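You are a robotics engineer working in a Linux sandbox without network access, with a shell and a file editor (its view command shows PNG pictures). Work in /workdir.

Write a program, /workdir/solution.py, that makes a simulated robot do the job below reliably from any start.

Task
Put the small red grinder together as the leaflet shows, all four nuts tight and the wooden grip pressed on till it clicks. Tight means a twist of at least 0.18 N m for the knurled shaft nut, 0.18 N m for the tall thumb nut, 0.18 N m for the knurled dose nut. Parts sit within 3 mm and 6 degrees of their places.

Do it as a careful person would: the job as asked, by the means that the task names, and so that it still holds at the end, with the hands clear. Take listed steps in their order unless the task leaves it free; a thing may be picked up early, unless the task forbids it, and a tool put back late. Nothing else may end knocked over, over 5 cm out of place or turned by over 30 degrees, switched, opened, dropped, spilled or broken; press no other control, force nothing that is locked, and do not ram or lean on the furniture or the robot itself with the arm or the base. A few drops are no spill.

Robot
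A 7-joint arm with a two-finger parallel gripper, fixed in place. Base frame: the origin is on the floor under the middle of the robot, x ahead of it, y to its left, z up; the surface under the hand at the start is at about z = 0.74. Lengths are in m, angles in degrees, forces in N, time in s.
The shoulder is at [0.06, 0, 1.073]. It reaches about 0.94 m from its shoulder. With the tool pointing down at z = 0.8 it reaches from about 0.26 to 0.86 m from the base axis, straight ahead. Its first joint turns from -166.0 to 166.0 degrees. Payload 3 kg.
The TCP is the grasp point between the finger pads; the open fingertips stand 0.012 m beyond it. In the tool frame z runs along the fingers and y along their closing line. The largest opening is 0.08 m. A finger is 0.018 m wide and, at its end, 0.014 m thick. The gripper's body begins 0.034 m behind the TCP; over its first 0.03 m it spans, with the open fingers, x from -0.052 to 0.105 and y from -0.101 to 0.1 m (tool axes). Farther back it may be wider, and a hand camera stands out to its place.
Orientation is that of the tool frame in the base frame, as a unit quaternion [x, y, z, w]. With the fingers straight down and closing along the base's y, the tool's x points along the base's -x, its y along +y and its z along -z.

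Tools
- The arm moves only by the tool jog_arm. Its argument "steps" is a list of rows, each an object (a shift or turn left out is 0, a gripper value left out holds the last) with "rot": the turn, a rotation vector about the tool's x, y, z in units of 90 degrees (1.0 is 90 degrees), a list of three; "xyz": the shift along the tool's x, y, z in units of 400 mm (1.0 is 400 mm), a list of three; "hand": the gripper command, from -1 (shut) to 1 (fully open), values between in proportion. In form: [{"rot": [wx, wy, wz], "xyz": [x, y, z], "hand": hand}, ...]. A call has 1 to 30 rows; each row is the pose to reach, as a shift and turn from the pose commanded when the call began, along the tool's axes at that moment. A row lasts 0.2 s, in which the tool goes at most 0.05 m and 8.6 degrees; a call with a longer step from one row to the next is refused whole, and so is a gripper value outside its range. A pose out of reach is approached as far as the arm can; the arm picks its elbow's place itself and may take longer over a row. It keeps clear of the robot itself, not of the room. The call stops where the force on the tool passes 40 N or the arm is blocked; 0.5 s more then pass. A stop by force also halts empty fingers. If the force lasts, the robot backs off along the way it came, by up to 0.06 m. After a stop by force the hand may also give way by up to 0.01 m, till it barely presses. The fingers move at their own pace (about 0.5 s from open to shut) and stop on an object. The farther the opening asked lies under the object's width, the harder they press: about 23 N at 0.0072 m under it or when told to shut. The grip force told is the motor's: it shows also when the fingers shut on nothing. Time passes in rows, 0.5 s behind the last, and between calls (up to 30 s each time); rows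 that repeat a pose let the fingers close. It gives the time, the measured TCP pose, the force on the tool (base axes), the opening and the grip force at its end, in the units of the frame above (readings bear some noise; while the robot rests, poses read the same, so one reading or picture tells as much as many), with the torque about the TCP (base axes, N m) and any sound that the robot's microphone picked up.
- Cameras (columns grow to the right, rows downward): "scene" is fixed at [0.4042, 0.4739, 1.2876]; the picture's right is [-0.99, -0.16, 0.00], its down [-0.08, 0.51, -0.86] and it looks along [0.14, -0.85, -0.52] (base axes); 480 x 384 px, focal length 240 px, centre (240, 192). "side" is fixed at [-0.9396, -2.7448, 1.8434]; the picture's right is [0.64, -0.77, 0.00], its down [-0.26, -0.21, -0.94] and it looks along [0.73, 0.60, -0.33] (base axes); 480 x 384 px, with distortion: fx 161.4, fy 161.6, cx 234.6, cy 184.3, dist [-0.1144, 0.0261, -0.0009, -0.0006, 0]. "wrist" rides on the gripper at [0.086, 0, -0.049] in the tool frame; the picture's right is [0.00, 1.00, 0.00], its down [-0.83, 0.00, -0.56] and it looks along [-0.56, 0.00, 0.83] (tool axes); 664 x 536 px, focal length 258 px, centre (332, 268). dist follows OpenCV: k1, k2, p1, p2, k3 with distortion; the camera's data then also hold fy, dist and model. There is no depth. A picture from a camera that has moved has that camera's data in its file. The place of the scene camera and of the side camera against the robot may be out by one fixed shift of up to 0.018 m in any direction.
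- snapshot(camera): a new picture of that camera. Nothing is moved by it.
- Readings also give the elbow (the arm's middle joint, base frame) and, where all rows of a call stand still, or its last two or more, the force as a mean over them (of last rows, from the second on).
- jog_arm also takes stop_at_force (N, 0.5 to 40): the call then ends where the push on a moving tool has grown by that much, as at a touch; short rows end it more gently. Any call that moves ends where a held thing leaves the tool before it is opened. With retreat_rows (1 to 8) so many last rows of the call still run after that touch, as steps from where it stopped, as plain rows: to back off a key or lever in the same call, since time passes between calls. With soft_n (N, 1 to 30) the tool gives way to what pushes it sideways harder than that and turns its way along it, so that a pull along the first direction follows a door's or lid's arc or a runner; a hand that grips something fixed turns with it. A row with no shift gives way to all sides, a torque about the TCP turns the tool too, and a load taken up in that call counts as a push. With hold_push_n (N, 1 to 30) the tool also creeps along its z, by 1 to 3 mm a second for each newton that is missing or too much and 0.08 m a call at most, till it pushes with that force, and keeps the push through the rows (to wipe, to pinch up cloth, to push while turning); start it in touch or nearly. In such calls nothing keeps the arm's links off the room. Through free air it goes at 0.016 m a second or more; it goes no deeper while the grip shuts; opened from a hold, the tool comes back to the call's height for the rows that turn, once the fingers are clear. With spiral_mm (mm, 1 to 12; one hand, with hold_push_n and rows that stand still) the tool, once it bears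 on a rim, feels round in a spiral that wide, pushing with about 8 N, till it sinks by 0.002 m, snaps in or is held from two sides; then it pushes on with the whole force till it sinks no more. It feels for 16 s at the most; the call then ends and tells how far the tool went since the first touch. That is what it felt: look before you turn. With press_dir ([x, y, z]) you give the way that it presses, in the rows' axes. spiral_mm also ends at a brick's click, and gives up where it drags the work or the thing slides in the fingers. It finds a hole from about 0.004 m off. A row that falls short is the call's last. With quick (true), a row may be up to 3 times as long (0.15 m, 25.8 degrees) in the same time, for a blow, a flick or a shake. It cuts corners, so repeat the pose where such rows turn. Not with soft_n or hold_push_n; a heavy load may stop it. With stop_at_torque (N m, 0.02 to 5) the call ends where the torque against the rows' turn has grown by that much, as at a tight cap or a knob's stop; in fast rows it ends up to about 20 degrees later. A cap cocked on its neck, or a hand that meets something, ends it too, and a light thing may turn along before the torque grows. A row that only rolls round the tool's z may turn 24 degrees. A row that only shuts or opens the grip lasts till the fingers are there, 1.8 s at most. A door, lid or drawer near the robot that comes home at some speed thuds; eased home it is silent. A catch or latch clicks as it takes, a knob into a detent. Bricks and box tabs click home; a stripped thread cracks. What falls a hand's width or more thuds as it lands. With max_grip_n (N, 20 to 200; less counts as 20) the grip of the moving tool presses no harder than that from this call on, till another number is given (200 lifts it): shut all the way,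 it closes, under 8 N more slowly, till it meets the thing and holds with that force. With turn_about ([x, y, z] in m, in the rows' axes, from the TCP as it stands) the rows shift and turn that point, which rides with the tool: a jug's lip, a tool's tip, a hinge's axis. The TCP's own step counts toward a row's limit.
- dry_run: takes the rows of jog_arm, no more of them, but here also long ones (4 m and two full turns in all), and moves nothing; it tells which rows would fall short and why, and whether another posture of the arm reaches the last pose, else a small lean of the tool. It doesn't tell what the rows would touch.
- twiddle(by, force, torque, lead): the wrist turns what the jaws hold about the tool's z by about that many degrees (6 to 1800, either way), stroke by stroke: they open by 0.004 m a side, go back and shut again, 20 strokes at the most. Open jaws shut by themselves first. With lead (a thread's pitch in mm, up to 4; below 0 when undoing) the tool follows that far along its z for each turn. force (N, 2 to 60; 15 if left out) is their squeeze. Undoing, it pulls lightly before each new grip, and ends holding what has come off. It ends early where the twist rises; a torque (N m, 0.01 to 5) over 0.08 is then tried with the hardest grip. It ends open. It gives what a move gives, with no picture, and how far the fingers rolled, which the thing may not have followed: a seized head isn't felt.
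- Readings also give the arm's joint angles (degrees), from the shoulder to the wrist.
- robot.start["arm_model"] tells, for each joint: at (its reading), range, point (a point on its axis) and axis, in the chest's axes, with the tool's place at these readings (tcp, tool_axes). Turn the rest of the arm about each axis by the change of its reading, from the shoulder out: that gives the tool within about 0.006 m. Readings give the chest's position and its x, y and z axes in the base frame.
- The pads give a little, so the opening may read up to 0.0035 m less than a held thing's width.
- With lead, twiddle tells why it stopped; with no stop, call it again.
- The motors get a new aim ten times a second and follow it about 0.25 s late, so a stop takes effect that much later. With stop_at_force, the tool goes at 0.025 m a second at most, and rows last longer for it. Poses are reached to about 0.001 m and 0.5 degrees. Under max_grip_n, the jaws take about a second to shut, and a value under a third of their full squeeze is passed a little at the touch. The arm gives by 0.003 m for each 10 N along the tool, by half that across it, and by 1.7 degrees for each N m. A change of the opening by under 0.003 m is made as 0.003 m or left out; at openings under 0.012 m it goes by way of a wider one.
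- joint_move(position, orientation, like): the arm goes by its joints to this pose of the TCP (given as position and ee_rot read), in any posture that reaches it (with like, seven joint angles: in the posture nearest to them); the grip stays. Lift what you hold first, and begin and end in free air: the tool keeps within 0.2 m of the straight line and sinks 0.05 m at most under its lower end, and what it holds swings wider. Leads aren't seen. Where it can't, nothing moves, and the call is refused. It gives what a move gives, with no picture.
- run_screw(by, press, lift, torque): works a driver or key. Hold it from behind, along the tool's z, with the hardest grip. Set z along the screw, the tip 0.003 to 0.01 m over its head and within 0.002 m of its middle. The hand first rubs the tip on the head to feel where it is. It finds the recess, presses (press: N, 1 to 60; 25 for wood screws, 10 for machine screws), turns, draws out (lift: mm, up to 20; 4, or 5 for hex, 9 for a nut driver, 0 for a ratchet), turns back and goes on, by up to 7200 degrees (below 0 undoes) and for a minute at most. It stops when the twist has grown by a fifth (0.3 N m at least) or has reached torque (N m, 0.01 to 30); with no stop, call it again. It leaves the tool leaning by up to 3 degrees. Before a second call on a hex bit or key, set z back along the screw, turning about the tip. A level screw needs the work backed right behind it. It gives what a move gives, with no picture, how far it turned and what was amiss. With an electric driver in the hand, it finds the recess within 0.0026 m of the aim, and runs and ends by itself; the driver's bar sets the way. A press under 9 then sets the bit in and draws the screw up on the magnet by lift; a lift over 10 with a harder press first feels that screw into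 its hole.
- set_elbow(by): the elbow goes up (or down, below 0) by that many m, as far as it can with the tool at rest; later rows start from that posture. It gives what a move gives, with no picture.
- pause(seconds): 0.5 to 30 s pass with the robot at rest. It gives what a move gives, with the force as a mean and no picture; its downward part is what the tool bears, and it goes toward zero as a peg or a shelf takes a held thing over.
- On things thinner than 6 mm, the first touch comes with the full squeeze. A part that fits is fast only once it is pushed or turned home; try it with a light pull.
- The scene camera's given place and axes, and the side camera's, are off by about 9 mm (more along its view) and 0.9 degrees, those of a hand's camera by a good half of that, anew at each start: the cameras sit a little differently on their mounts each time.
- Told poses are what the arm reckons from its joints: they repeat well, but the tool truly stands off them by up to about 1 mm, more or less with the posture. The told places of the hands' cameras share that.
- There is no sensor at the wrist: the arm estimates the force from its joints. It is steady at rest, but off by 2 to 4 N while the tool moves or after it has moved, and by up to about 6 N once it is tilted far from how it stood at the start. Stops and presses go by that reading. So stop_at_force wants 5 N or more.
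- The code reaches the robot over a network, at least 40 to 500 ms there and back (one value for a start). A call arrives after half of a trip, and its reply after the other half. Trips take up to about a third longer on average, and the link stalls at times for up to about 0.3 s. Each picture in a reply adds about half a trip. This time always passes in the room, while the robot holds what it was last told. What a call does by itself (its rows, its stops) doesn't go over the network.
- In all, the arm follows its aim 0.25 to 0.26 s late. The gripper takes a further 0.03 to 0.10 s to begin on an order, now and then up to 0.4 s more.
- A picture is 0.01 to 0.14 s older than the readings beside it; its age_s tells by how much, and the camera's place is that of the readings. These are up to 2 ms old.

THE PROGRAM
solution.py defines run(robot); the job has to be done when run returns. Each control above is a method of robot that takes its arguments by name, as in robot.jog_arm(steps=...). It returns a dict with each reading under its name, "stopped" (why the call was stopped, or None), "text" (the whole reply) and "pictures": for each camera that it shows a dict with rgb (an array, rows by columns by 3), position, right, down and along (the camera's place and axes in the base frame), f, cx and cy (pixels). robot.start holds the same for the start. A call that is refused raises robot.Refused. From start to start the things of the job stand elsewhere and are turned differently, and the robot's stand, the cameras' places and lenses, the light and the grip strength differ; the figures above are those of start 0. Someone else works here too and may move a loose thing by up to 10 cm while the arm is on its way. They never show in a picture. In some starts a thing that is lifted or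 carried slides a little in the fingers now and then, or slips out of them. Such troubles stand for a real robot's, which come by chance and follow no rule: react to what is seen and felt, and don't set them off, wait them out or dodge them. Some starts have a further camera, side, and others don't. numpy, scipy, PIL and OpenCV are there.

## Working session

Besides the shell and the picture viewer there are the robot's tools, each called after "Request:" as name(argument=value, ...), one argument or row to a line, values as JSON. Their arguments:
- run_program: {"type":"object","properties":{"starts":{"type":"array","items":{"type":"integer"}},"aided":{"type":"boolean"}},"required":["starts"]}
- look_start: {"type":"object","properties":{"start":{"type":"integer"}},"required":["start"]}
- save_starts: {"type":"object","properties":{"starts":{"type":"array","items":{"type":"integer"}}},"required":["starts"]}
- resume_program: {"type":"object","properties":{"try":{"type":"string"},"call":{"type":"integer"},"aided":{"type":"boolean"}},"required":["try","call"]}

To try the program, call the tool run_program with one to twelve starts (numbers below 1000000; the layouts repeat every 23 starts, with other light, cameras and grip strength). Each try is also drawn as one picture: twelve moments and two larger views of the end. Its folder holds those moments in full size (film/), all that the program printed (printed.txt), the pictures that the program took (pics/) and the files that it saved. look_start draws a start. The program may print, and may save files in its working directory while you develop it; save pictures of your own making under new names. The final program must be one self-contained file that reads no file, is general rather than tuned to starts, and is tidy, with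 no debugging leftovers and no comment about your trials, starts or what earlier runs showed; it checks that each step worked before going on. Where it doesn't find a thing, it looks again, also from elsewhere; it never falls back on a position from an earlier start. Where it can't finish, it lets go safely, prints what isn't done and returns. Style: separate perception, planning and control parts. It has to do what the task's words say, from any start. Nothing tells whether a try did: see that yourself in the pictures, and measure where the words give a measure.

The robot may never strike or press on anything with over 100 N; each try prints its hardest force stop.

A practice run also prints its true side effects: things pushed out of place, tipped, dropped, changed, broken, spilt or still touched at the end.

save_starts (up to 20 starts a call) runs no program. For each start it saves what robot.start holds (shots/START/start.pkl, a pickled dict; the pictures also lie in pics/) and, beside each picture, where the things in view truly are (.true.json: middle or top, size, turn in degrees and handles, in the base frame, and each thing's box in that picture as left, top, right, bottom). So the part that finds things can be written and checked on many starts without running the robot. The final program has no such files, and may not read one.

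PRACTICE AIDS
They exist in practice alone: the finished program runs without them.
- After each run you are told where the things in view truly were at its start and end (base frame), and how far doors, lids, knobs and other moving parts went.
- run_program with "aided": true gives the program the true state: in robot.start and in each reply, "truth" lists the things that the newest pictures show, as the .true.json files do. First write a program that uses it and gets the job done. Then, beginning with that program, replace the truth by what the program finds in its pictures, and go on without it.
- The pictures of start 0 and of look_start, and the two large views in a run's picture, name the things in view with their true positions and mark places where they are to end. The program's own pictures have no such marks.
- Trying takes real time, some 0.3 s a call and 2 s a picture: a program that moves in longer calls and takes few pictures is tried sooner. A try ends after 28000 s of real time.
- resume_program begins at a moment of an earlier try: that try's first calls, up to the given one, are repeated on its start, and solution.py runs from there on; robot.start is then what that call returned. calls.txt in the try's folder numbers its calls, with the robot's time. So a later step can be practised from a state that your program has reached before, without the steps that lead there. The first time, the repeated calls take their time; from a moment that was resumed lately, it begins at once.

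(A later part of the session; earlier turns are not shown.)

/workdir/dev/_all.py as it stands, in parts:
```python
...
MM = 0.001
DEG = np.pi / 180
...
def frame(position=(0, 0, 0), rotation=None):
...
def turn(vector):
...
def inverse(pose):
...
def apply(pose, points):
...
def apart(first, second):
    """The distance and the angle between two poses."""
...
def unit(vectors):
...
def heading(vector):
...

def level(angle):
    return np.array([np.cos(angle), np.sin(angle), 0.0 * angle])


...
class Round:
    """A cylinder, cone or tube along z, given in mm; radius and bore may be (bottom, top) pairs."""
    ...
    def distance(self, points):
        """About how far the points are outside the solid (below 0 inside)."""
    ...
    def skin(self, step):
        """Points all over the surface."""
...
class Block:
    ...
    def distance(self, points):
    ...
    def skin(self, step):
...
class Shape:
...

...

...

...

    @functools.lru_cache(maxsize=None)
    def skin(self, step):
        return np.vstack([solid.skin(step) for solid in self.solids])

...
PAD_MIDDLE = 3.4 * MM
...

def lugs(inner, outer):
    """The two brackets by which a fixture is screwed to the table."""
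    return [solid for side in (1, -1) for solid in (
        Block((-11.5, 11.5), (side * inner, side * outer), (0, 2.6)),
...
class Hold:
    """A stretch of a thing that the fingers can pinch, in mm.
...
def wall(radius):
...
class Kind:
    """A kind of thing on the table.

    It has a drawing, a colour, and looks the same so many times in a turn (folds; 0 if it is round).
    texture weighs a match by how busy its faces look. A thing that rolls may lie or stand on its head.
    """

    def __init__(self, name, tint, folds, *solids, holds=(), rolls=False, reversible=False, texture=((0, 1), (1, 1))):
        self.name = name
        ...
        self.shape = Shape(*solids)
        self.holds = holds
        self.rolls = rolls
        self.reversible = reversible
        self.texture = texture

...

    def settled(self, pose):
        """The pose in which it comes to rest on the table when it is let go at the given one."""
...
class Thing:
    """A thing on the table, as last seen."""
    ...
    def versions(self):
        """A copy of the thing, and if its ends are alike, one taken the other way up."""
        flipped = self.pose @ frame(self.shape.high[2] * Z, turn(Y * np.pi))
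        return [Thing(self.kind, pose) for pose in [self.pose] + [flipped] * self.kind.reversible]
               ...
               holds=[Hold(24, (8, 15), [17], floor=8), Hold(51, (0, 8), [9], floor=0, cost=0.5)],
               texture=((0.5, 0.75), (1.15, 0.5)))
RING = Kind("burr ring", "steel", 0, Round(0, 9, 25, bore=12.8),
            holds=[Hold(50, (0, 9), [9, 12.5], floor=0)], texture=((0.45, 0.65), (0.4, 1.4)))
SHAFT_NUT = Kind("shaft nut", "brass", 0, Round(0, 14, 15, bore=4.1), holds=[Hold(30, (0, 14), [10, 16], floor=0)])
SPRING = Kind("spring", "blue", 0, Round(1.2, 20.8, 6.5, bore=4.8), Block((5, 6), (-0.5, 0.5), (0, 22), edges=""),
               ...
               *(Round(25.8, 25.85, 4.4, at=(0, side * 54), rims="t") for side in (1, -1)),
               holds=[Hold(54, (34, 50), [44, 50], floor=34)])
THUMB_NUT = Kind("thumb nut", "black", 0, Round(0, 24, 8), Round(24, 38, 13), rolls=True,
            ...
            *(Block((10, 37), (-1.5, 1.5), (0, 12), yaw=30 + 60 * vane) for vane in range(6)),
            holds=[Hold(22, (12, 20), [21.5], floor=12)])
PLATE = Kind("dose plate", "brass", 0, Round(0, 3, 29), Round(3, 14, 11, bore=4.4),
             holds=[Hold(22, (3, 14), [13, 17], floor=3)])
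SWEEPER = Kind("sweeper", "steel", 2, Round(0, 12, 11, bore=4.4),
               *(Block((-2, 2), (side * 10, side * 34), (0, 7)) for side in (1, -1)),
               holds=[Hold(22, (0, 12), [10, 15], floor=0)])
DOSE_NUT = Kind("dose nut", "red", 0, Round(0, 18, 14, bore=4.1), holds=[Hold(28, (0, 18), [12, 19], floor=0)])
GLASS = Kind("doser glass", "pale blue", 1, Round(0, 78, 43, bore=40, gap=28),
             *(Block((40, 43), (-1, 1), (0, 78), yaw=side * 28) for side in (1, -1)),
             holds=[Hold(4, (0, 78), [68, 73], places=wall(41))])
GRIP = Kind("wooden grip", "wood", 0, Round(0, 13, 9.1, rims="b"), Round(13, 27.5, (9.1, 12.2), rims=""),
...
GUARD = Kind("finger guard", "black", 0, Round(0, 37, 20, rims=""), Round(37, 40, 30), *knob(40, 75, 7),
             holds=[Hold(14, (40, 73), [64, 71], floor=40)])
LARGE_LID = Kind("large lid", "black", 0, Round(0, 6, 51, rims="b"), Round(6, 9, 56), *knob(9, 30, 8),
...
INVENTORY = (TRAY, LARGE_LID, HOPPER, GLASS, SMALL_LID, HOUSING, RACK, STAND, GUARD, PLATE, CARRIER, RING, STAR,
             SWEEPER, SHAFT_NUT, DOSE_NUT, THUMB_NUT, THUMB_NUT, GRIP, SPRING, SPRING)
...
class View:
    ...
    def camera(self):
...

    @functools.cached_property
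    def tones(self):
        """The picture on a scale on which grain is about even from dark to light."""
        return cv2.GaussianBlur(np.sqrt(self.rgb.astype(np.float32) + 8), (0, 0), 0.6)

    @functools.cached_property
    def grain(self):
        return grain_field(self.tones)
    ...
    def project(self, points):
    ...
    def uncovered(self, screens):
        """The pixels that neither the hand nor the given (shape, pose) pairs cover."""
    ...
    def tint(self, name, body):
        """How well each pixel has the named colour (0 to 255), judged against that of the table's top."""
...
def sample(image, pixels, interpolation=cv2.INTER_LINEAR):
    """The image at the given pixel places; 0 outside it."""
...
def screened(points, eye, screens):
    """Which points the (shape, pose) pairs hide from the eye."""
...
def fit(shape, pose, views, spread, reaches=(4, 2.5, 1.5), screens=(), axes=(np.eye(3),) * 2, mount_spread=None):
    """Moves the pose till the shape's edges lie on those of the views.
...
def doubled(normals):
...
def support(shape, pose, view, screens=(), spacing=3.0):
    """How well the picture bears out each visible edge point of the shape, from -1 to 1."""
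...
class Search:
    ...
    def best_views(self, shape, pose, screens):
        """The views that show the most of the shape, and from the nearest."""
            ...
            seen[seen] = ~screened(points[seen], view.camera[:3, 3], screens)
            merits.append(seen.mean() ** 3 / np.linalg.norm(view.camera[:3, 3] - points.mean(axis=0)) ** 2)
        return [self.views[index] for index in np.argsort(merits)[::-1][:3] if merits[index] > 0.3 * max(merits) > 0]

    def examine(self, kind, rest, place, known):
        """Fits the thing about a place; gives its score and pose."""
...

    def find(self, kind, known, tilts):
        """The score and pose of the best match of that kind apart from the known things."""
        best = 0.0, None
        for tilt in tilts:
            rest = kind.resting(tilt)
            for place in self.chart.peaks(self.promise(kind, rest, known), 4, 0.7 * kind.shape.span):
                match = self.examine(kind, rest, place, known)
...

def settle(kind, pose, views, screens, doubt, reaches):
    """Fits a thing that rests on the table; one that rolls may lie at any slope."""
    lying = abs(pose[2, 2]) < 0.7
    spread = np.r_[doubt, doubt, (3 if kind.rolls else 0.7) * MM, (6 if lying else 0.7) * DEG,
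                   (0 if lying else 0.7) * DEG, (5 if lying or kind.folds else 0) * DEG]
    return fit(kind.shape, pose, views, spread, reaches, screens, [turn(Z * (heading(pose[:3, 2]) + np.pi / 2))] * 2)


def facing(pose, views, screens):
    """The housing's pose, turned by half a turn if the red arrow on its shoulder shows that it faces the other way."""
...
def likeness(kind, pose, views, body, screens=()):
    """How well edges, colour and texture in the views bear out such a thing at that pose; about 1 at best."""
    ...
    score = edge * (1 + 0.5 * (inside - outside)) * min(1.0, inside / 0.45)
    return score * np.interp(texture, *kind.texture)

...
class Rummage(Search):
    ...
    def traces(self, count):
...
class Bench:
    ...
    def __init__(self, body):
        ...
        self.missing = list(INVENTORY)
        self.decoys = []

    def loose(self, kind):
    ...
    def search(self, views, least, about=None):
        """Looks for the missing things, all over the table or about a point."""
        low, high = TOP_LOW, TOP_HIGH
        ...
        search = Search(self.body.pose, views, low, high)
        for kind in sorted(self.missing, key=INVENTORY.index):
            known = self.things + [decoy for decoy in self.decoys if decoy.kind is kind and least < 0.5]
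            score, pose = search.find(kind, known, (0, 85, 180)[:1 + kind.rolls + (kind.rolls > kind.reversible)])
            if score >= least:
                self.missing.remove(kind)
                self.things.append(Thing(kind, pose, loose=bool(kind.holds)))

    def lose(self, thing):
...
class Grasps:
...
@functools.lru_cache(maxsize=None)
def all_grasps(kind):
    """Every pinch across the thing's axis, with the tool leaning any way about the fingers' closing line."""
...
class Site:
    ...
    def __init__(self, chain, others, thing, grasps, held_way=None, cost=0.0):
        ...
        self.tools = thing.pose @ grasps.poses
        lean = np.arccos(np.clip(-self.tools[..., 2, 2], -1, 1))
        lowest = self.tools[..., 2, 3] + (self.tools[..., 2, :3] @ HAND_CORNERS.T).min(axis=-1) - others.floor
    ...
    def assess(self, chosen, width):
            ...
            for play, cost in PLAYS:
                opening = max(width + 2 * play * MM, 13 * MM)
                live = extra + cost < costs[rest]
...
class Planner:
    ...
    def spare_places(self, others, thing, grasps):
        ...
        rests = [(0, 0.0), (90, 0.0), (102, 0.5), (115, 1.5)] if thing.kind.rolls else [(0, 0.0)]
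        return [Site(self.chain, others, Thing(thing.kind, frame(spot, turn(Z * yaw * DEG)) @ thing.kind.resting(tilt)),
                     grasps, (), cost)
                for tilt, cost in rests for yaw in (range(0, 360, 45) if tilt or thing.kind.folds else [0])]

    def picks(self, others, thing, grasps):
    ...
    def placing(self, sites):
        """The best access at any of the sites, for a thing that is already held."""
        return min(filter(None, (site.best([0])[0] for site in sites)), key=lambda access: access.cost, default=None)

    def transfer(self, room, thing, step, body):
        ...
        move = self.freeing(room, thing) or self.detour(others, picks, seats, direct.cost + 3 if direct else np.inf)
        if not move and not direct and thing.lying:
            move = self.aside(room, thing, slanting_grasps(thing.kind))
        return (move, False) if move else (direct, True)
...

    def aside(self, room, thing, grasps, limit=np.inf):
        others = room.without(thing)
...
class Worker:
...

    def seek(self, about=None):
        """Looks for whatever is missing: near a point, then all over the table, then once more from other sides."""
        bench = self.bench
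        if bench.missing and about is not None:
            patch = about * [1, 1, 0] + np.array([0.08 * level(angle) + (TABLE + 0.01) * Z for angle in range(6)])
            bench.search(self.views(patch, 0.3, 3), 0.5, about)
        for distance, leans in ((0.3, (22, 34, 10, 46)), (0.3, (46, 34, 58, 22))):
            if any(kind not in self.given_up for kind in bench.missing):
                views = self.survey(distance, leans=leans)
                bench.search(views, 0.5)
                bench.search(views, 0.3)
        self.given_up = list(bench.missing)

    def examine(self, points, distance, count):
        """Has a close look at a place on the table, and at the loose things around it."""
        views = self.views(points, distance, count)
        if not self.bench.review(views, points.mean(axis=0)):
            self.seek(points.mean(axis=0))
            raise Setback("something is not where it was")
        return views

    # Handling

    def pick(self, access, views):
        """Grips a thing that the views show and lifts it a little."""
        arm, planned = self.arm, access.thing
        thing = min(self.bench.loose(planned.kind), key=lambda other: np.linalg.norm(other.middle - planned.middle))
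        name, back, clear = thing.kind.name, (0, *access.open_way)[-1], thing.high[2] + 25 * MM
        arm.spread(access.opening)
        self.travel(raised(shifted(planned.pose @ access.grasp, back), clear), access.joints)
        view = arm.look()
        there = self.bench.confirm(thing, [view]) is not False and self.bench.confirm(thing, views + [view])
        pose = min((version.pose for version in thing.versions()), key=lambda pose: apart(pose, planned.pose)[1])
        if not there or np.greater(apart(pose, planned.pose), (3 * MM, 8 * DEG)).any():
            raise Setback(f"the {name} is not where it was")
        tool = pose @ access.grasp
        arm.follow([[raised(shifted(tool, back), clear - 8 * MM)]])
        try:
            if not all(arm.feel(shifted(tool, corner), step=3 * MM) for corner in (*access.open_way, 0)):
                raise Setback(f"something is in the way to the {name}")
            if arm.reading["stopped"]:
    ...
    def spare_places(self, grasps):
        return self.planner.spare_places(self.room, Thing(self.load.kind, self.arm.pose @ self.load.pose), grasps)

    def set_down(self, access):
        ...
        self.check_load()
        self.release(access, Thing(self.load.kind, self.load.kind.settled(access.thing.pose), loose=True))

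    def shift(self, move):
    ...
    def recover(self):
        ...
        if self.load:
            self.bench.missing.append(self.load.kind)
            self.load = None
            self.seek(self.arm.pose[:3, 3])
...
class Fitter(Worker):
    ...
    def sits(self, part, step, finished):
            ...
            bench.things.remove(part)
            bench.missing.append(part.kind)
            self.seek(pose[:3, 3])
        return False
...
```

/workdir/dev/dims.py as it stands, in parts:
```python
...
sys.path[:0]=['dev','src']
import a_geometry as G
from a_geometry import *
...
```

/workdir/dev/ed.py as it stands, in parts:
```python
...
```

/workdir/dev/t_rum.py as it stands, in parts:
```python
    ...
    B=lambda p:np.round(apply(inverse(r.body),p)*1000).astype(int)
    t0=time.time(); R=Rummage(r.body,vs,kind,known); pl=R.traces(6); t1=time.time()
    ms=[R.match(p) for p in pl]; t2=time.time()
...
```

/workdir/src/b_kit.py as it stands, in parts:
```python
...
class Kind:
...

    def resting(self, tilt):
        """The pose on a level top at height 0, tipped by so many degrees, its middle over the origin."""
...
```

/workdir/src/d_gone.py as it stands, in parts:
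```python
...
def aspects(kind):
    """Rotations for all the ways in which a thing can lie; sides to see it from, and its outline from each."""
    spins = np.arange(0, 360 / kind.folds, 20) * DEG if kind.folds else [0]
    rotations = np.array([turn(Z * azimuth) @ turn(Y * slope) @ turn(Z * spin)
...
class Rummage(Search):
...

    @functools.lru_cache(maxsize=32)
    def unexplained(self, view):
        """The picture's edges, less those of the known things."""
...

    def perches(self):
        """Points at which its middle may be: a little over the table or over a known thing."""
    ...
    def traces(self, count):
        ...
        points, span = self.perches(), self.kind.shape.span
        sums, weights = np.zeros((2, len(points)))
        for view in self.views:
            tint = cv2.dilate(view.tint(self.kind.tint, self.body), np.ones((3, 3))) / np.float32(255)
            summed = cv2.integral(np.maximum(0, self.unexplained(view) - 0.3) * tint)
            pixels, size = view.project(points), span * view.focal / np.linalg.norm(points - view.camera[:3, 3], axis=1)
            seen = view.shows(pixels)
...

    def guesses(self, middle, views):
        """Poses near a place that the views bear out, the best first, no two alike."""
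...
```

View /workdir/v/rum0.png

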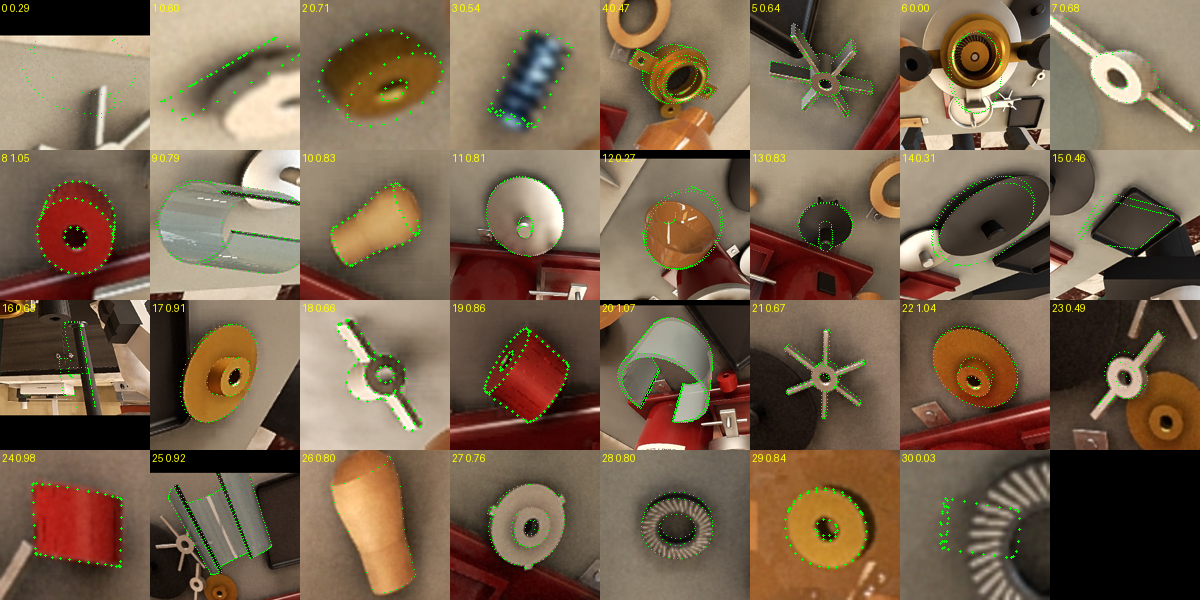

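View /workdir/v/rum31.png

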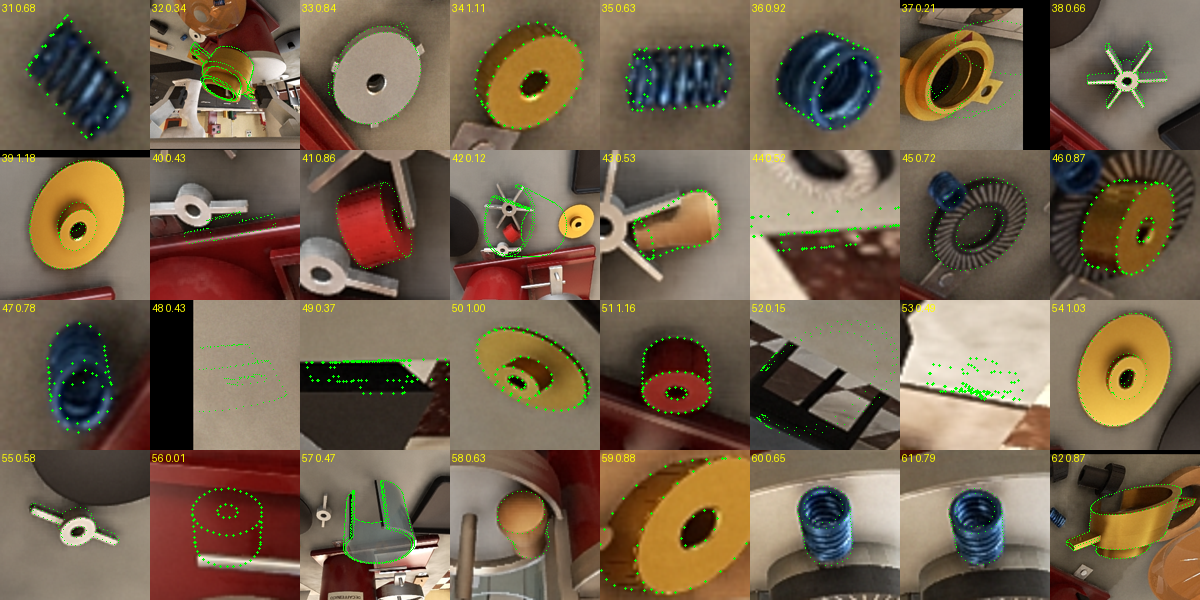

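```bash
cd /workdir && python3 - <<'E'
import sys; sys.path.insert(0,'dev')
from ed import *
s=open('src/d_gone.py').read()
s=s[:s.index('    def guesses(')]+'''    def guesses(self, middle, step, views, count):
        """Poses within three steps of a place that the views bear out, the best first, no two alike."""
        shape, (rotations, sides, outlines) = self.kind.shape, aspects(self.kind)
        grid = np.array(list(itertools.product(range(-3, 4), repeat=3)))
        places = middle + step * grid[np.linalg.norm(grid, axis=1) < 3.5]
        scores = np.zeros((len(places), len(rotations)))
        for view in views:
            eye = view.camera[:3, 3] - middle
            points, ways = outlines[(eye @ rotations @ sides.T).argmax(axis=1)].swapaxes(0, 1) @ rotations.swapaxes(1, 2)
            pixels = view.project(middle + points)
            along = np.float32(doubled(unit(view.project(middle + points + 1e-4 * ways) - pixels)))
            along -= 0.7 * along.mean(axis=1, keepdims=True)
            hidden = screened(middle + points[:, ::4].reshape(-1, 3), view.camera[:3, 3], self.screens)
            along *= ~hidden.reshape(len(points), -1, 1).repeat(4, axis=1)
            grain = cv2.GaussianBlur(view.grain * self.tinted(view)[..., None], (0, 0),
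                                     0.5 * step * view.focal / np.linalg.norm(eye))
            for row, shift in zip(scores, view.project(places) - view.project(middle)):
                row -= np.einsum("ijk,ijk->i", sample(grain, np.float32(pixels + shift)), along)
        depths = (rotations[:, 2] @ (shape.skin(shape.span / 5) - shape.middle).T).min(axis=1)
        scores[places[:, 2:] + depths < TABLE - step - 0.1 * shape.span] = -np.inf
        for _ in range(count):
            place, best = np.unravel_index(scores.argmax(), scores.shape)
            yield frame(places[place] - rotations[best] @ shape.middle, rotations[best])
            scores[:, rotations[:, :, 2] @ rotations[best, :, 2] > 0.9] = -np.inf

    def refine(self, pose, views):
        """Fits a rough pose; gives the pose, its score and how much of the views' edges it explains."""
        kind, shape = self.kind, self.kind.shape
        spread = np.r_[[shape.span / 8] * 3, 8 * DEG, 8 * DEG, 8 * DEG * bool(kind.folds)]
        pose = fit(shape, pose, views, spread, (7, 5, 4, 3, 2), self.screens, (np.eye(3), pose[:3, :3]))
        if kind.folds:
            pose = max((pose @ frame(rotation=turn(Z * spin * DEG)) for spin in range(0, 360 // kind.folds, 6)),
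                       key=lambda spun: mean_support(shape, spun, views))
        pose = fit(shape, pose, views, spread, (4, 3, 2, 1.5), self.screens, (np.eye(3), pose[:3, :3]))
        score = likeness(kind, pose, views, self.body, self.screens) * self.poise(pose)
        return pose, score, sum(support(shape, pose, view, self.screens).sum() for view in views)

    def poise(self, pose):
        """How well the table and the known things would bear it at that pose: 0 if it floats or reaches into them."""
        points = apply(pose, self.kind.shape.skin(2 * MM))
        gaps = np.min([points[:, 2] - TABLE] + [thing.shape.distance(apply(inverse(thing.pose), points))
                                                for thing in self.known], axis=0)
        if gaps.min() > 4 * MM or np.mean(gaps < -2 * MM) > 0.08 or np.mean(gaps < 0.7 * MM) > 0.5:
            return 0.0
        feet = cv2.convexHull(np.float32(points[gaps < max(0.0, gaps.min()) + 2.5 * MM, :2] / MM))
        inside = cv2.pointPolygonTest(feet, tuple(apply(pose, self.kind.centre)[:2] / MM), True)
        return float(np.interp(inside, (-8, -2), (0.65, 1)))

    def match(self, place):
        """The score and pose of the best match about a place."""
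        shape, found = self.kind.shape, []
        for step in np.maximum(shape.span / np.array([6, 12]), 2 * MM):
            views = self.best_views(shape, frame(place - shape.middle), self.screens)
            if not views:
                return 0.0, None
            guesses = list(self.guesses(place, step, views, 3))
            found += [self.refine(pose, views) for pose in guesses]
            pose, score, _ = max(found, key=lambda entry: entry[1] * entry[2])
            place = apply(pose if score > 0.4 else guesses[0], shape.middle)
        return score, pose
'''
open('src/d_gone.py','w').write(s)
sub('d_gone','360 / kind.folds, 20)','360 / kind.folds, 30 if kind.folds < 6 else 20)')
sub('d_gone','''    def perches(self):''','''    def tinted(self, view):
        """How well each pixel or a neighbour has its colour, from 0 to 1."""
        return cv2.dilate(view.tint(self.kind.tint, self.body), np.ones((5, 5))) * view.clear / np.float32(255)

    def perches(self):''')
sub('d_gone','''            tint = cv2.dilate(view.tint(self.kind.tint, self.body), np.ones((3, 3))) / np.float32(255)
            summed = cv2.integral(np.maximum(0, self.unexplained(view) - 0.3) * tint)
''','''            bare = view.uncovered(alike) * np.float32(0.15 * (self.kind.tint != "steel"))
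            summed = cv2.integral((np.maximum(0, self.unexplained(view) - 0.3) + bare) * self.tinted(view))
''')
sub('d_gone','''        sums, weights = np.zeros((2, len(points)))
''','''        alike = [(thing.shape, thing.pose) for thing in self.known if thing.kind.tint == self.kind.tint]
        sums, weights = np.zeros((2, len(points)))
''')
sub('d_gone','''    @functools.lru_cache(maxsize=32)
    def unexplained''','''    def unexplained''')
sub('d_find','''            merits.append(seen.mean() ** 3 / np.linalg.norm(view.camera[:3, 3] - points.mean(axis=0)) ** 2)''',
'''            merits.append(seen.mean() ** 3 / max(np.linalg.norm(view.camera[:3, 3] - points.mean(axis=0)), 3 * shape.span) ** 2)''')
sub('b_kit','''    def resting(self, tilt):''','''    @functools.cached_property
    def centre(self):
        """Its centre of mass."""
        cells = np.mgrid[tuple(map(slice, self.shape.low, self.shape.high, [41j] * 3))].reshape(3, -1).T
        return cells[self.shape.distance(cells) < 0].mean(axis=0)

    def resting(self, tilt):''')
E
cat > dev/rum.sh <<'E'
(python3 dev/t_rum.py $(seq 0 30) > /tmp/r1.txt 2>&1 &) ; python3 dev/t_rum.py $(seq 31 62) > /tmp/r2.txt 2>&1; while pgrep -f t_rum.py >/dev/null; do sleep 2; done; cat /tmp/r1.txt /tmp/r2.txt | sed 's/array//; s/  */ /g; s/[][(),]//g' | grep -E "${1:-.}"
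E
sed -i 's/R.traces(6)/R.traces(4)/' dev/t_rum.py; bash dev/rum.sh
```

```text
0 carrier 2+10s near s 33 0 36 21 -104 -533 4 169 | T None
1 urr ring 2+3s near s 43 69 0 13  -98 -511 5 7 | T None
2 haft nut 2+2s near s 79 39 3 53 -128 -108 6 6 | T None
3 spring 2+3s near s 51 5 0 34  29 -215 8 100 | T None
4 housing 1+26s near s 45 9 14 0 -106 -147 26 0 | T None
5 ser star 1+11s near 0 11 s 64 11 5 36 144 125 13 164 | T 144 125 12 165
6 se plate 2+3s near 3 901 s 0 3 0 5  -8 -193 60 144 | T  455 -166 -712 60
7 sweeper 2+11s near 1 9 s 0 67 7 31  -3 250 6 1 | T  -3 250 6 0
8 dose nut 3+3s near 0 9 s 105 105 23 105 87 89 9 178 | T 86 89 9 0
9 er glass 1+22s near 0 23 s 85 14 29 0 163 303 42 90 | T 164 303 41 90
10 den grip 3+4s near s 81 82 0 0  130 -107 10 79 | T None
11 mall lid 1+5s near 2 21 s 0 13 81 16  51 118 20 7 | T  50 118 20 7
12 hopper 1+6s near 0 26 s 88 21 0 33 -112 7 41 60 | T -113 7 41 61
13 er guard 1+4s near 0 21 s 83 10 0 5  34 -133 37 0 | T  34 -133 38 0
14 arge lid 1+6s near 0 31 s 73 5 7 1  82 192 5 173 | T  81 193 20 7
15 nds tray 1+13s near 0 35 s 102 112 114 15 224 206 11 179 | T 223 206 8 0
16 ser star 1+10s near 0 13 s 21 41 28 32  25 60 245 90 | T  93 7 133 90
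17 se plate 2+3s near 0 7 s 91 0 0 0 230 183 17 18 | T 230 183 16 19
18 sweeper 2+12s near 0 8 s 66 19 66 16 113 323 11 88 | T 112 322 11 90
19 dose nut 3+3s near s 85 48 0 0 55 93 13 90 | T None
20 er glass 1+29s near 0 16 s 106 18 106 11  52 121 39 0 | T  53 122 39 0
21 ser star 1+10s near 0 10 s 66 11 22 20  55 189 11 175 | T  57 189 11 177
22 se plate 1+3s near 0 12 s 104 0 104 104  57 109 8 1 | T  57 108 7 0
23 sweeper 2+11s near 1 19 s 30 88 88 24  31 133 8 177 | T  33 132 8 169
24 dose nut 2+3s near 0 3 s 95 95 0 0 102 219 13 88 | T 103 218 13 90
25 er glass 1+27s near 0 29 s 92 29 92 23 108 192 43 89 | T 109 191 41 90
26 den grip 2+3s near s 79 79 1 0  171 -131 11 82 | T None
27 carrier 2+11s near 0 9 s 75 23 14 22  83 -98 16 19 | T  83 -98 16 19
28 urr ring 2+3s near 0 8 s 79 78 17 19 -138 -9 5 0 | T -137 -9 4 0
29 haft nut 2+2s near 2 11 s 69 47 91 26  -42 -113 14 154 | T  -44 -111 14 14
30 spring 2+2s near 3 124 s 2 54 1 2  273 -212 15 1 | T -32 -95 20 99
31 spring 2+3s near 0 5 s 65 17 1 3  125 -127 7 100 | T  125 -127 7 90
32 housing 1+30s near 0 11 s 91 8 1 1  -7 -63 165 21 | T  -7 -64 164 22
33 carrier 2+11s near s 16 16 0 14  282 -230 23 56 | T None
34 haft nut 3+3s near s 110 110 111 1  -1 -116 7 178 | T None
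35 spring 3+3s near s 63 58 7 56  38 -113 8 96 | T None
36 spring 2+2s near s 90 69 11 12  28 -153 12 179 | T None
37 housing 1+25s near s 98 0 0 2 -164 162 25 0 | T None
38 ser star 1+11s near s 66 15 28 25  58 159 10 179 | T None
39 se plate 2+4s near s 118 0 23 118 165 123 7 0 | T None
40 sweeper 2+11s near s 48 73 25 11 31 95 6 179 | T None
41 dose nut 3+3s near 0 3 s 88 88 34 0  56 127 13 89 | T  56 127 13 90
42 er glass 1+26s near 0 939 s 14 10 1 16  93 212 48 105 | T  647 325 -695 90
43 den grip 3+3s near s 53 2 1 1  88 185 11 84 | T None
44 carrier 1+10s near 3 579 s 21 22 11 51 -135 -558 15 159 | T -373 -56 10 180
45 urr ring 2+4s near 0 10 s 72 72 68 31  13 -121 9 175 | T  13 -121 6 4
46 haft nut 2+3s near 0 3 s 68 71 68 35  18 -122 17 33 | T  18 -123 17 34
47 spring 2+3s near 0 2 s 78 22 8 8 -60 -86 13 179 | T -59 -88 11 0
48 housing 1+25s near 0 25 s 87 1 48 6  1 -64 164 23 | T  1 -64 164 23
49 ser star 1+9s near 1 21 s 21 37 21 11  16 -6 207 1 | T  16 -7 207 0
50 se plate 2+3s near 0 18 s 99 104 0 0 162 285 7 0 | T 162 285 7 0
51 dose nut 3+3s near 0 10 s 114 114 114 0 48 97 9 179 | T 48 97 9 0
52 er glass 1+24s near 2 1356 s 1 0 0 0 -41 37 236 162 | T 1156 -50 -699 90
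53 ser star 1+10s near s 12 16 30 20 253 183 33 120 | T None
54 se plate 1+3s near s 103 0 43 4 -114 111 7 0 | T None
55 sweeper 2+10s near s 56 11 24 17  6 181 6 0 | T None
56 dose nut 2+3s near s 0 0 0 0 185 -63 10 50 | T None
57 er glass 1+27s near s 85 85 11 5  84 171 39 0 | T None
58 den grip 2+3s near s 99 0 98 0  85 -9 111 81 | T None
59 haft nut 2+3s near s 88 88 0 88  211 -208 17 179 | T None
60 spring 2+3s near s 71 16 0 0 -32 -43 152 91 | T None
61 spring 2+3s near s 62 79 0 27 -32 -43 152 88 | T None
62 housing 1+21s near s 87 13 3 0  25 -162 36 90 | T None
```

```bash
cd /workdir && python3 - <<'E'
import sys; sys.path.insert(0,'dev')
from ed import *
# kit
sub('b_kit','''    It has a drawing, a colour, and looks the same so many times in a turn (folds; 0 if it is round).
    texture weighs a match by how busy its faces look. A thing that rolls may lie or stand on its head.
    """

    def __init__(self, name, tint, folds, *solids, holds=(), rolls=False, reversible=False, texture=((0, 1), (1, 1))):''',
'''    It has a drawing, a colour, and looks the same so many times in a turn (folds; 0 if it is round). textures weigh
    a match by how busy its top or its underside looks. A thing that rolls may lie or stand on its head from the start.
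    The spare holds serve only to turn it over when it has fallen.
    """

    def __init__(self, name, tint, folds, *solids, holds=(), spare_holds=(), rolls=False, reversible=False,
                 textures=(ANY_TEXTURE, ANY_TEXTURE)):''')
sub('b_kit','''        self.holds = holds
        self.rolls''','''        self.holds = holds
        self.spare_holds = spare_holds
        self.rolls''')
sub('b_kit','self.texture = texture','self.textures = textures')
sub('b_kit','''

def lugs(''','''ANY_TEXTURE, PLAIN, TOOTHED = ((0, 1), (1, 1)), ((0.5, 0.75), (1.15, 0.5)), ((0.45, 0.65), (0.4, 1.4))


def lugs(''')
sub('b_kit','texture=((0.5, 0.75), (1.15, 0.5)))','textures=(PLAIN, PLAIN))')
sub('b_kit','texture=((0.45, 0.65), (0.4, 1.4)))','textures=(TOOTHED, PLAIN))')
cut('b_kit','    def resting(self, tilt):','    def settled','''    def grounded(self, rotation):
        """The pose, so turned, in which it touches a level top at height 0 with its middle over the origin."""
        middle = rotation @ (self.shape.middle * Z)
        return frame((-middle[0], -middle[1], -(self.shape.skin(2 * MM) @ rotation[2]).min()), rotation)

    def resting(self, tilt):
        return self.grounded(turn(Y * tilt * DEG))

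''')
sub('b_kit','frame(self.shape.high[2] * Z, turn(Y * np.pi))','frame(self.shape.high[2] * Z, turn(X * np.pi))')
sub('b_kit','''SHAFT_NUT = Kind("shaft nut", "brass", 0, Round(0, 14, 15, bore=4.1), holds=''','''SHAFT_NUT = Kind("shaft nut", "brass", 0, Round(0, 14, 15, bore=4.1), reversible=True,
                 holds=''')
sub('b_kit','''DOSE_NUT = Kind("dose nut", "red", 0, Round(0, 18, 14, bore=4.1), holds=''','''DOSE_NUT = Kind("dose nut", "red", 0, Round(0, 18, 14, bore=4.1), reversible=True,
                holds=''')
sub('b_kit','holds=[Hold(4, (0, 78), [68, 73], places=wall(41))])','reversible=True, holds=[Hold(4, (0, 78), [68, 73], places=wall(41))])')
sub('b_kit','holds=[Hold(54, (34, 50), [44, 50], floor=34)])','holds=[Hold(54, (34, 50), [44, 50], floor=34)], spare_holds=[Hold(72, (0, 20), [5], turns=12, cost=1)])')
sub('b_kit','holds=[Hold(22, (12, 20), [21.5], floor=12)])','holds=[Hold(22, (12, 20), [21.5], floor=12)],\n            spare_holds=[Hold(3, (0, 12), [2], places=((30, 0), (34, 0), (-30, 0), (-34, 0)), turns=12)])')
sub('b_kit','holds=[Hold(22, (3, 14), [13, 17], floor=3)])','holds=[Hold(22, (3, 14), [13, 17], floor=3)], spare_holds=[Hold(58, (0, 3), [5])])')
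sub('b_kit','holds=[Hold(22, (0, 12), [10, 15], floor=0)])','holds=[Hold(22, (0, 12), [10, 15], floor=0)], spare_holds=[Hold(68, (0, 7), [7], turns=4, cost=1)])')
sub('b_kit','holds=[Hold(14, (40, 73), [64, 71], floor=40)])','holds=[Hold(14, (40, 73), [64, 71], floor=40)], spare_holds=[Hold(60, (37, 40), [42], cost=1)])')
sub('a_geometry','''def level(angle):''','''def tilt(pose):
    """How far a pose's z axis leans from straight up."""
    return np.arccos(np.clip(pose[..., 2, 2], -1, 1))


def level(angle):''')
sub('b_kit','''    def resting(self, tilt):
        return self.grounded(turn(Y * tilt * DEG))''','''    def resting(self, degrees):
        return self.grounded(turn(Y * degrees * DEG))''')
# find
sub('d_find','return score * np.interp(texture, *kind.texture)','return score * np.interp(texture, *kind.textures[int(pose[2, 2] < 0)])')
sub('d_find','''    def find(self, kind, known, tilts):''','''    def find(self, kind, known):''')
sub('d_find','''        for tilt in tilts:
            rest = kind.resting(tilt)
''','''        for rest in map(kind.resting, (0, 85, 180)[:1 + kind.rolls + (kind.rolls > kind.reversible)]):
''')
cut('d_find','def settle(','def facing','''def settle(kind, pose, views, screens, doubt, reaches):
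    """Fits a thing that is at rest: standing flat, lying, or leaning on something."""
    lying, leaning = abs(pose[2, 2]) < 0.7, abs(pose[2, 2]) < 0.999
    slopes = (6, 5 * bool(kind.folds)) if lying else (3, 3) if leaning else (0.7, 0.7)
    spread = np.r_[doubt, doubt, (3 if kind.rolls or leaning else 0.7) * MM, np.radians([*slopes, 5 * bool(lying or kind.folds)])]
    return fit(kind.shape, pose, views, spread, reaches, screens, [turn(Z * (heading(pose[:3, 2]) + np.pi / 2))] * 2)


''')
sub('d_gone','''        if gaps.min() > 4 * MM or np.mean(gaps < -2 * MM) > 0.08 or np.mean(gaps < 0.7 * MM) > 0.5:
''','''        sunk = points[:, 2].min() < TABLE - 5 * MM or np.mean(gaps < -2 * MM) > 0.08 or np.mean(gaps < 0.7 * MM) > 0.5
        if sunk or gaps.min() > 4 * MM:
''')
sub('d_gone','''        return score, pose
''','''        return score, pose

    def suspects(self):
        """The few best matches that lie apart, the best first."""
        found = []
        for score, pose in sorted(map(self.match, self.traces(7)), key=lambda entry: -entry[0]):
            thing = Thing(self.kind, pose, loose=True) if score > 0.17 else None
            if thing and all(np.linalg.norm(thing.middle - other.middle) > 15 * MM for other in found):
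                found.append(thing)
        return found[:3]
''')
# know
sub('d_know','''        self.decoys = []
''','''        self.fallen = set()
        self.decoys = []
''')
sub('d_know','''        """Looks for the missing things, all over the table or about a point."""''','''        """Looks for the missing things that have not fallen, all over the table or about a point."""''')
sub('d_know','''        for kind in sorted(self.missing, key=INVENTORY.index):''','''        for kind in sorted((kind for kind in self.missing if kind not in self.fallen), key=INVENTORY.index):''')
sub('d_know','search.find(kind, known, (0, 85, 180)[:1 + kind.rolls + (kind.rolls > kind.reversible)])','search.find(kind, known)')
sub('d_know','''                self.missing.remove(kind)
                self.things.append(Thing(kind, pose, loose=bool(kind.holds)))
''','''                self.add(kind, pose)

    def add(self, kind, pose):
        self.missing.remove(kind)
        self.things.append(max(Thing(kind, pose).versions(), key=lambda version: version.pose[2, 2]))
        self.things[-1].loose = bool(kind.holds)

    def drop(self, kind):
        """Notes that such a thing has fallen, so that it may be anywhere and any way up."""
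        self.missing.append(kind)
        self.fallen.add(kind)
''')
# plan
cut('f_plan','@functools.lru_cache(maxsize=None)\ndef all_grasps','@functools.lru_cache(maxsize=None)\ndef slanting','''def pinches(kind, hold, lean, heights, backs):
    """The grasps of one hold with the tool leaning so far about the fingers' closing line."""
    rotation = turn(Y * lean) @ np.diag([-1.0, 1, -1])
    yaws = np.arange(0, 360 / kind.folds, 360 / hold.turns) * DEG if kind.folds else [0.0]
    touched = np.array(list(itertools.product((-3.5 * MM, 3.5 * MM), np.array([-1, 1]) * (hold.width / 2 - MM), [hold.span.mean()])))
    for (rank, height), place, back in itertools.product(heights, hold.places, backs if lean else [0]):
        pose = frame(np.r_[place, height] + back * np.sign(lean) * X - PAD_MIDDLE * rotation[:, 2], rotation)
        line = apply(inverse(pose), np.r_[place, 0] + np.linspace(*hold.span, 100)[:, None] * Z)
        contact = np.mean(np.abs(line[:, ::2] - [0, PAD_MIDDLE]).max(axis=1) < 8.5 * MM) * np.ptp(hold.span)
        cost = hold.cost + 0.4 * rank + back / (6 * MM) + 2 * max(0.0, 1 - contact / (9 * MM))
        for turned in (frame(rotation=turn(Z * yaw)) for yaw in yaws if contact > min(4 * MM, 0.9 * np.ptp(hold.span))):
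            if (kind.shape.distance(apply(turned, np.r_[place, 0] + touched)).max() < 2 * MM
                    and kind.shape.distance(apply(turned @ pose, finger_points(hold.width + 2 * MM))).min() > 0.2 * MM):
                yield turned @ pose, hold.width, cost


@functools.lru_cache(maxsize=None)
def fitting_grasps(kind):
    """Every pinch across the thing's axis by which it can be fitted."""
    leans = np.r_[0:45:5, 45:141 if kind.rolls else 61:7.5] * DEG
    grasps = []
    for hold, lean in itertools.product(kind.holds, np.r_[leans, -leans[1:]]):
        lowest = hold.floor + 1.8 * MM + 8.6 * MM * np.cos(lean) + 9 * MM * abs(np.sin(lean))
        grasps += pinches(kind, hold, lean, enumerate(np.unique(np.maximum(hold.heights, lowest))), hold.backs)
    return Grasps(kind, grasps)


@functools.lru_cache(maxsize=None)
def turning_grasps(kind):
    """Pinches across the thing's axis from every side, its underside too."""
    grasps = []
    for hold, lean in itertools.product([*kind.holds, *kind.spare_holds], np.arange(-174, 181, 6) * DEG):
        heights = [(0, hold.span.mean()), *enumerate(hold.heights, 1), *enumerate(hold.span.sum() - hold.heights, 1)]
        grasps += pinches(kind, hold, lean, heights, (0, 4 * MM)[:1 + (hold.width > 8 * MM)])
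    return Grasps(kind, grasps)


''')
s=open('src/f_plan.py').read().replace('all_grasps','fitting_grasps'); open('src/f_plan.py','w').write(s)
s=open('src/i_job.py').read().replace('all_grasps','fitting_grasps'); open('src/i_job.py','w').write(s)
sub('f_plan','lean = np.arccos(np.clip(-self.tools[..., 2, 2], -1, 1))','lean = np.pi - tilt(self.tools)')
sub('f_plan','opening = max(width + 2 * play * MM, 13 * MM)','opening = float(np.clip(width + 2 * play * MM, 13 * MM, 80 * MM))')
sub('f_plan','''thing.kind.resting(tilt)),
                     grasps, (), cost)
                for tilt, cost in rests for yaw in (range(0, 360, 45) if tilt or thing.kind.folds else [0])]
''','''thing.kind.resting(rest)),
                     grasps, (), cost)
                for rest, cost in rests for yaw in (range(0, 360, 45) if rest or thing.kind.folds else [0])]

    def tipped_places(self, others, thing, grasps):
        """Sites on or just over a spare spot for a thing that is held one way; the nearer to upright, the cheaper."""
        spot, sites = self.spare_spot(others, thing), []
        for lean, drop, yaw in itertools.product(range(-72, 73, 6), (0, 5 * MM, 10 * MM, 16 * MM), range(0, 360, 45)):
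            rotation = turn(Z * yaw * DEG) @ turn(Y * lean * DEG) @ np.diag([-1.0, 1, -1]) @ grasps.poses[0, 0, :3, :3].T
            sites.append(Site(self.chain, others, Thing(thing.kind, frame(spot + drop * Z) @ thing.kind.grounded(rotation)),
                              grasps, (), 3 + drop / (4 * MM) + max(0.0, tilt(rotation) / (3 * DEG) - 2)))
        return sites
''')
sub('f_plan','''        return min(filter(None, (site.best([0])[0] for site in sites)), key=lambda access: access.cost, default=None)
''','''        best = None
        for site in sorted(sites, key=lambda site: site.costs.min()):
            if site.costs.min() < (best.cost if best else np.inf):
                best = min(filter(None, [best, *site.best([0])]), key=lambda access: access.cost, default=None)
        return best
''')
sub('f_plan','''        if not move and not direct and thing.lying:
''','''        if not move and not (direct and direct.cost < 16) and tilt(thing.pose) > 10 * DEG:
            move = self.righting(others, thing)
        if not move and not direct and thing.lying:
''')
sub('f_plan','''    def aside(self, room''','''    def righting(self, others, thing):
        """A move that turns a fallen thing as far toward upright as the hand can, and lets it tip the rest of the way."""
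        grasps, picks, best = turning_grasps(thing.kind), [], None
        leans = np.array([turn(Y * lean * DEG) @ np.diag([-1.0, 1, -1]) for lean in range(-60, 61, 5)])
        for site in self.picks(others, thing, grasps):
            rows = np.flatnonzero(np.isfinite(site.costs.min(axis=1)))
            picks += [(grasps.costs[row] + pick.cost, pick) for row, pick in zip(rows, site.best(rows)) if pick]
        picks.sort(key=lambda entry: entry[0] + tilt(leans @ entry[1].grasp[:3, :3].T).min() / (3 * DEG))
        for cost, pick in picks[:12]:
            place = self.placing(self.tipped_places(others, thing, Grasps(thing.kind, [(pick.grasp, pick.width, 0.0)])))
            if place and tilt(place.thing.pose) < max(tilt(thing.pose) - 30 * DEG, 10 * DEG):
                best = min(filter(None, [best, Transfer(cost + place.cost, pick, place)]), key=lambda move: move.cost)
        return best

    def aside(self, room''')
# hand
cut('h_hand','    def seek(self','    def examine(','''    def seek(self, about=None):
        """Looks for whatever is missing: near a point, then all over the table, then once more from other sides."""
        bench, views = self.bench, []
        rounds = [lambda: self.survey(0.3), lambda: self.survey(0.3, leans=(46, 34, 58, 22))]
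        for number, look in enumerate([lambda: self.scan(about)] * (about is not None) + rounds, about is None):
            if all(kind in self.given_up for kind in bench.missing) and (number or not bench.missing):
                break
            bench.surveyed = not bench.fallen.intersection(bench.missing)
            try:
                fresh = look()
            finally:
                bench.surveyed = True
            views = views[-10:] + fresh
            bench.search(fresh, 0.5, None if number else about)
            for kind in [kind for kind in bench.missing if kind.holds and kind not in self.given_up]:
                self.rummage(kind, views, (0.5, 0.42, 0.33)[number])
            if number == 2:
                bench.search(fresh, 0.3)
        self.given_up = list(bench.missing)

    def scan(self, about):
        """Views of the table about a point, and of the grinder if a thing has fallen near it."""
        bench = self.bench
        views = self.views(about * [1, 1, 0] + np.array([0.08 * level(angle) + (TABLE + 0.01) * Z for angle in range(6)]), 0.3, 3)
        grinder = apply(bench.body.pose, np.array([(0, 0, 150), (112, 0, 110), (150, 0, 20), (100, 90, 5), (100, -90, 5)]) * MM)
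        if not bench.surveyed and np.linalg.norm((grinder - about)[:, :2], axis=1).min() < 0.15:
            views += self.views(grinder, 0.26, 5, leans=(34, 46, 22, 58, 10))
        return views

    def rummage(self, kind, views, least):
        """Has a close look wherever the views suggest that a thing lies, any way up, till it is found."""
        bench = self.bench
        for suspect in Rummage(bench.body.pose, views, kind, bench.things).suspects():
            bench.things.append(suspect)
            try:
                close = self.views(suspect.points(), 0.15 + 1.5 * kind.shape.span, 3)
            finally:
                bench.things.remove(suspect)
            score, pose = Rummage(bench.body.pose, close, kind, bench.things).match(suspect.middle)
            if score > least:
                return bench.add(kind, pose)

''')
sub('h_hand','''        return self.planner.spare_places(self.room, Thing(self.load.kind, self.arm.pose @ self.load.pose), grasps)
''','''        wishes = self.room, Thing(self.load.kind, self.arm.pose @ self.load.pose), grasps
        return self.planner.spare_places(*wishes) + self.planner.tipped_places(*wishes)
''')
sub('h_hand','''        self.release(access, Thing(self.load.kind, self.load.kind.settled(access.thing.pose), loose=True))
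''','''        thing = Thing(self.load.kind, self.load.kind.settled(access.thing.pose), loose=True)
        self.release(access, thing)
        if apart(thing.pose, access.thing.pose)[1] > 26 * DEG or thing.kind in self.bench.fallen:
            self.bench.things.remove(thing)
            self.bench.drop(thing.kind)
            self.seek(thing.middle)
''')
sub('h_hand','''            self.bench.missing.append(self.load.kind)
''','''            self.bench.drop(self.load.kind)
''')
sub('i_job','''            bench.missing.append(part.kind)
''','''            bench.drop(part.kind)
''')
E
cat dev/ed.py; grep -n "all_grasps\|\.find(" dev/*.py | grep -v _all.py; cat dev/t_plan.py
```

```text
def sub(f,a,b):
    f='/workdir/'+(f if '/' in f else 'src/'+f+'.py'); s=open(f).read(); assert s.count(a)==1,(f,a[:60],s.count(a)); open(f,'w').write(s.replace(a,b))
def cut(f,a,z,b):
    """replace from a up to (not including) z; z=None: to the end"""
    f='/workdir/'+(f if '/' in f else 'src/'+f+'.py'); s=open(f).read(); assert s.count(a)==1,(f,a[:60],s.count(a)); i=s.index(a); j=len(s) if z is None else s.index(z,i+1); open(f,'w').write(s[:i]+b+s[j:])
dev/t_false.py:8:        sc,P=S.find(K,known,tl); known.append(Thing(K,P))
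dev/t_false.py:10:            s2,P2=S.find(K,known,tl)
dev/t_find.py:9:        sc,P=S.find(K,known,(0,85,180) if K.rolls else (0,))
dev/t_plan.py:13:                mv=P.aside(Room(F),th,all_grasps(th.kind)); out.append(f"early {th.kind.name}(aside): {mv and desc(mv.pick,body)} {time.time()-T0:.0f}s")
from t_comp import *
def desc(a,body):
    T=a.thing.pose@a.grasp; L=inverse(body)@T
    return f"c{a.cost:.1f} lean{np.degrees(np.arccos(-T[2,2])):.0f} o{(a.opening-a.width)*500:.0f}{'B' if a.open_way else ''}{'S' if a.held_way else ''}"
for k in map(int,sys.argv[1:] if __name__=="__main__" else []):
    d=pickle.load(open(f'runs/007_start{k}/shots.pkl','rb')); body=d['body']; F=found(k); P=Planner(Chain(d['start'])); out=[]
    for t in F:
        t.loose=bool(t.kind.holds)
    T0=time.time()
    for i,step in enumerate(STEPS):
        for th in F:
            if th.kind is step.kind and P.walled_in(Room(F),th,STEPS[:i],body):
                mv=P.aside(Room(F),th,all_grasps(th.kind)); out.append(f"early {th.kind.name}(aside): {mv and desc(mv.pick,body)} {time.time()-T0:.0f}s")
                if mv: th.move(th.kind.settled(mv.place.thing.pose))
    for step in STEPS:
        for n in range(4):
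            t0=time.time(); th=next(t for t in F if t.kind is step.kind and t.loose)
            mv,direct=P.transfer(Room(F),th,step,body)
            if mv is None: out.append(f"{step.kind.name}: NONE {time.time()-t0:.0f}s"); direct=True
            else: out.append(f"{mv.pick.thing.kind.name}{'' if direct else '(aside)'}: {mv.cost:.1f} [{desc(mv.pick,body)}|{desc(mv.place,body)} dz{(mv.place.thing.pose[2,3]-step.landing(body)[2,3])*1000*direct:.0f}] {time.time()-t0:.0f}s")
            if len(sys.argv)==2: print(out[-1],flush=True)
            if direct: th.move(body@step.seat); th.loose=False; break
            p=mv.place.thing; min(F,key=lambda t:np.linalg.norm(t.middle-mv.pick.thing.middle)).move(p.kind.settled(p.pose))
    if len(sys.argv)>2: print(k,f'{time.time()-T0:.0f}s',*[o for o in out if 'NONE' in o or 'aside' in o or float(o.split(': ')[1].split()[0])>9],sep='\n  ',flush=True)
```

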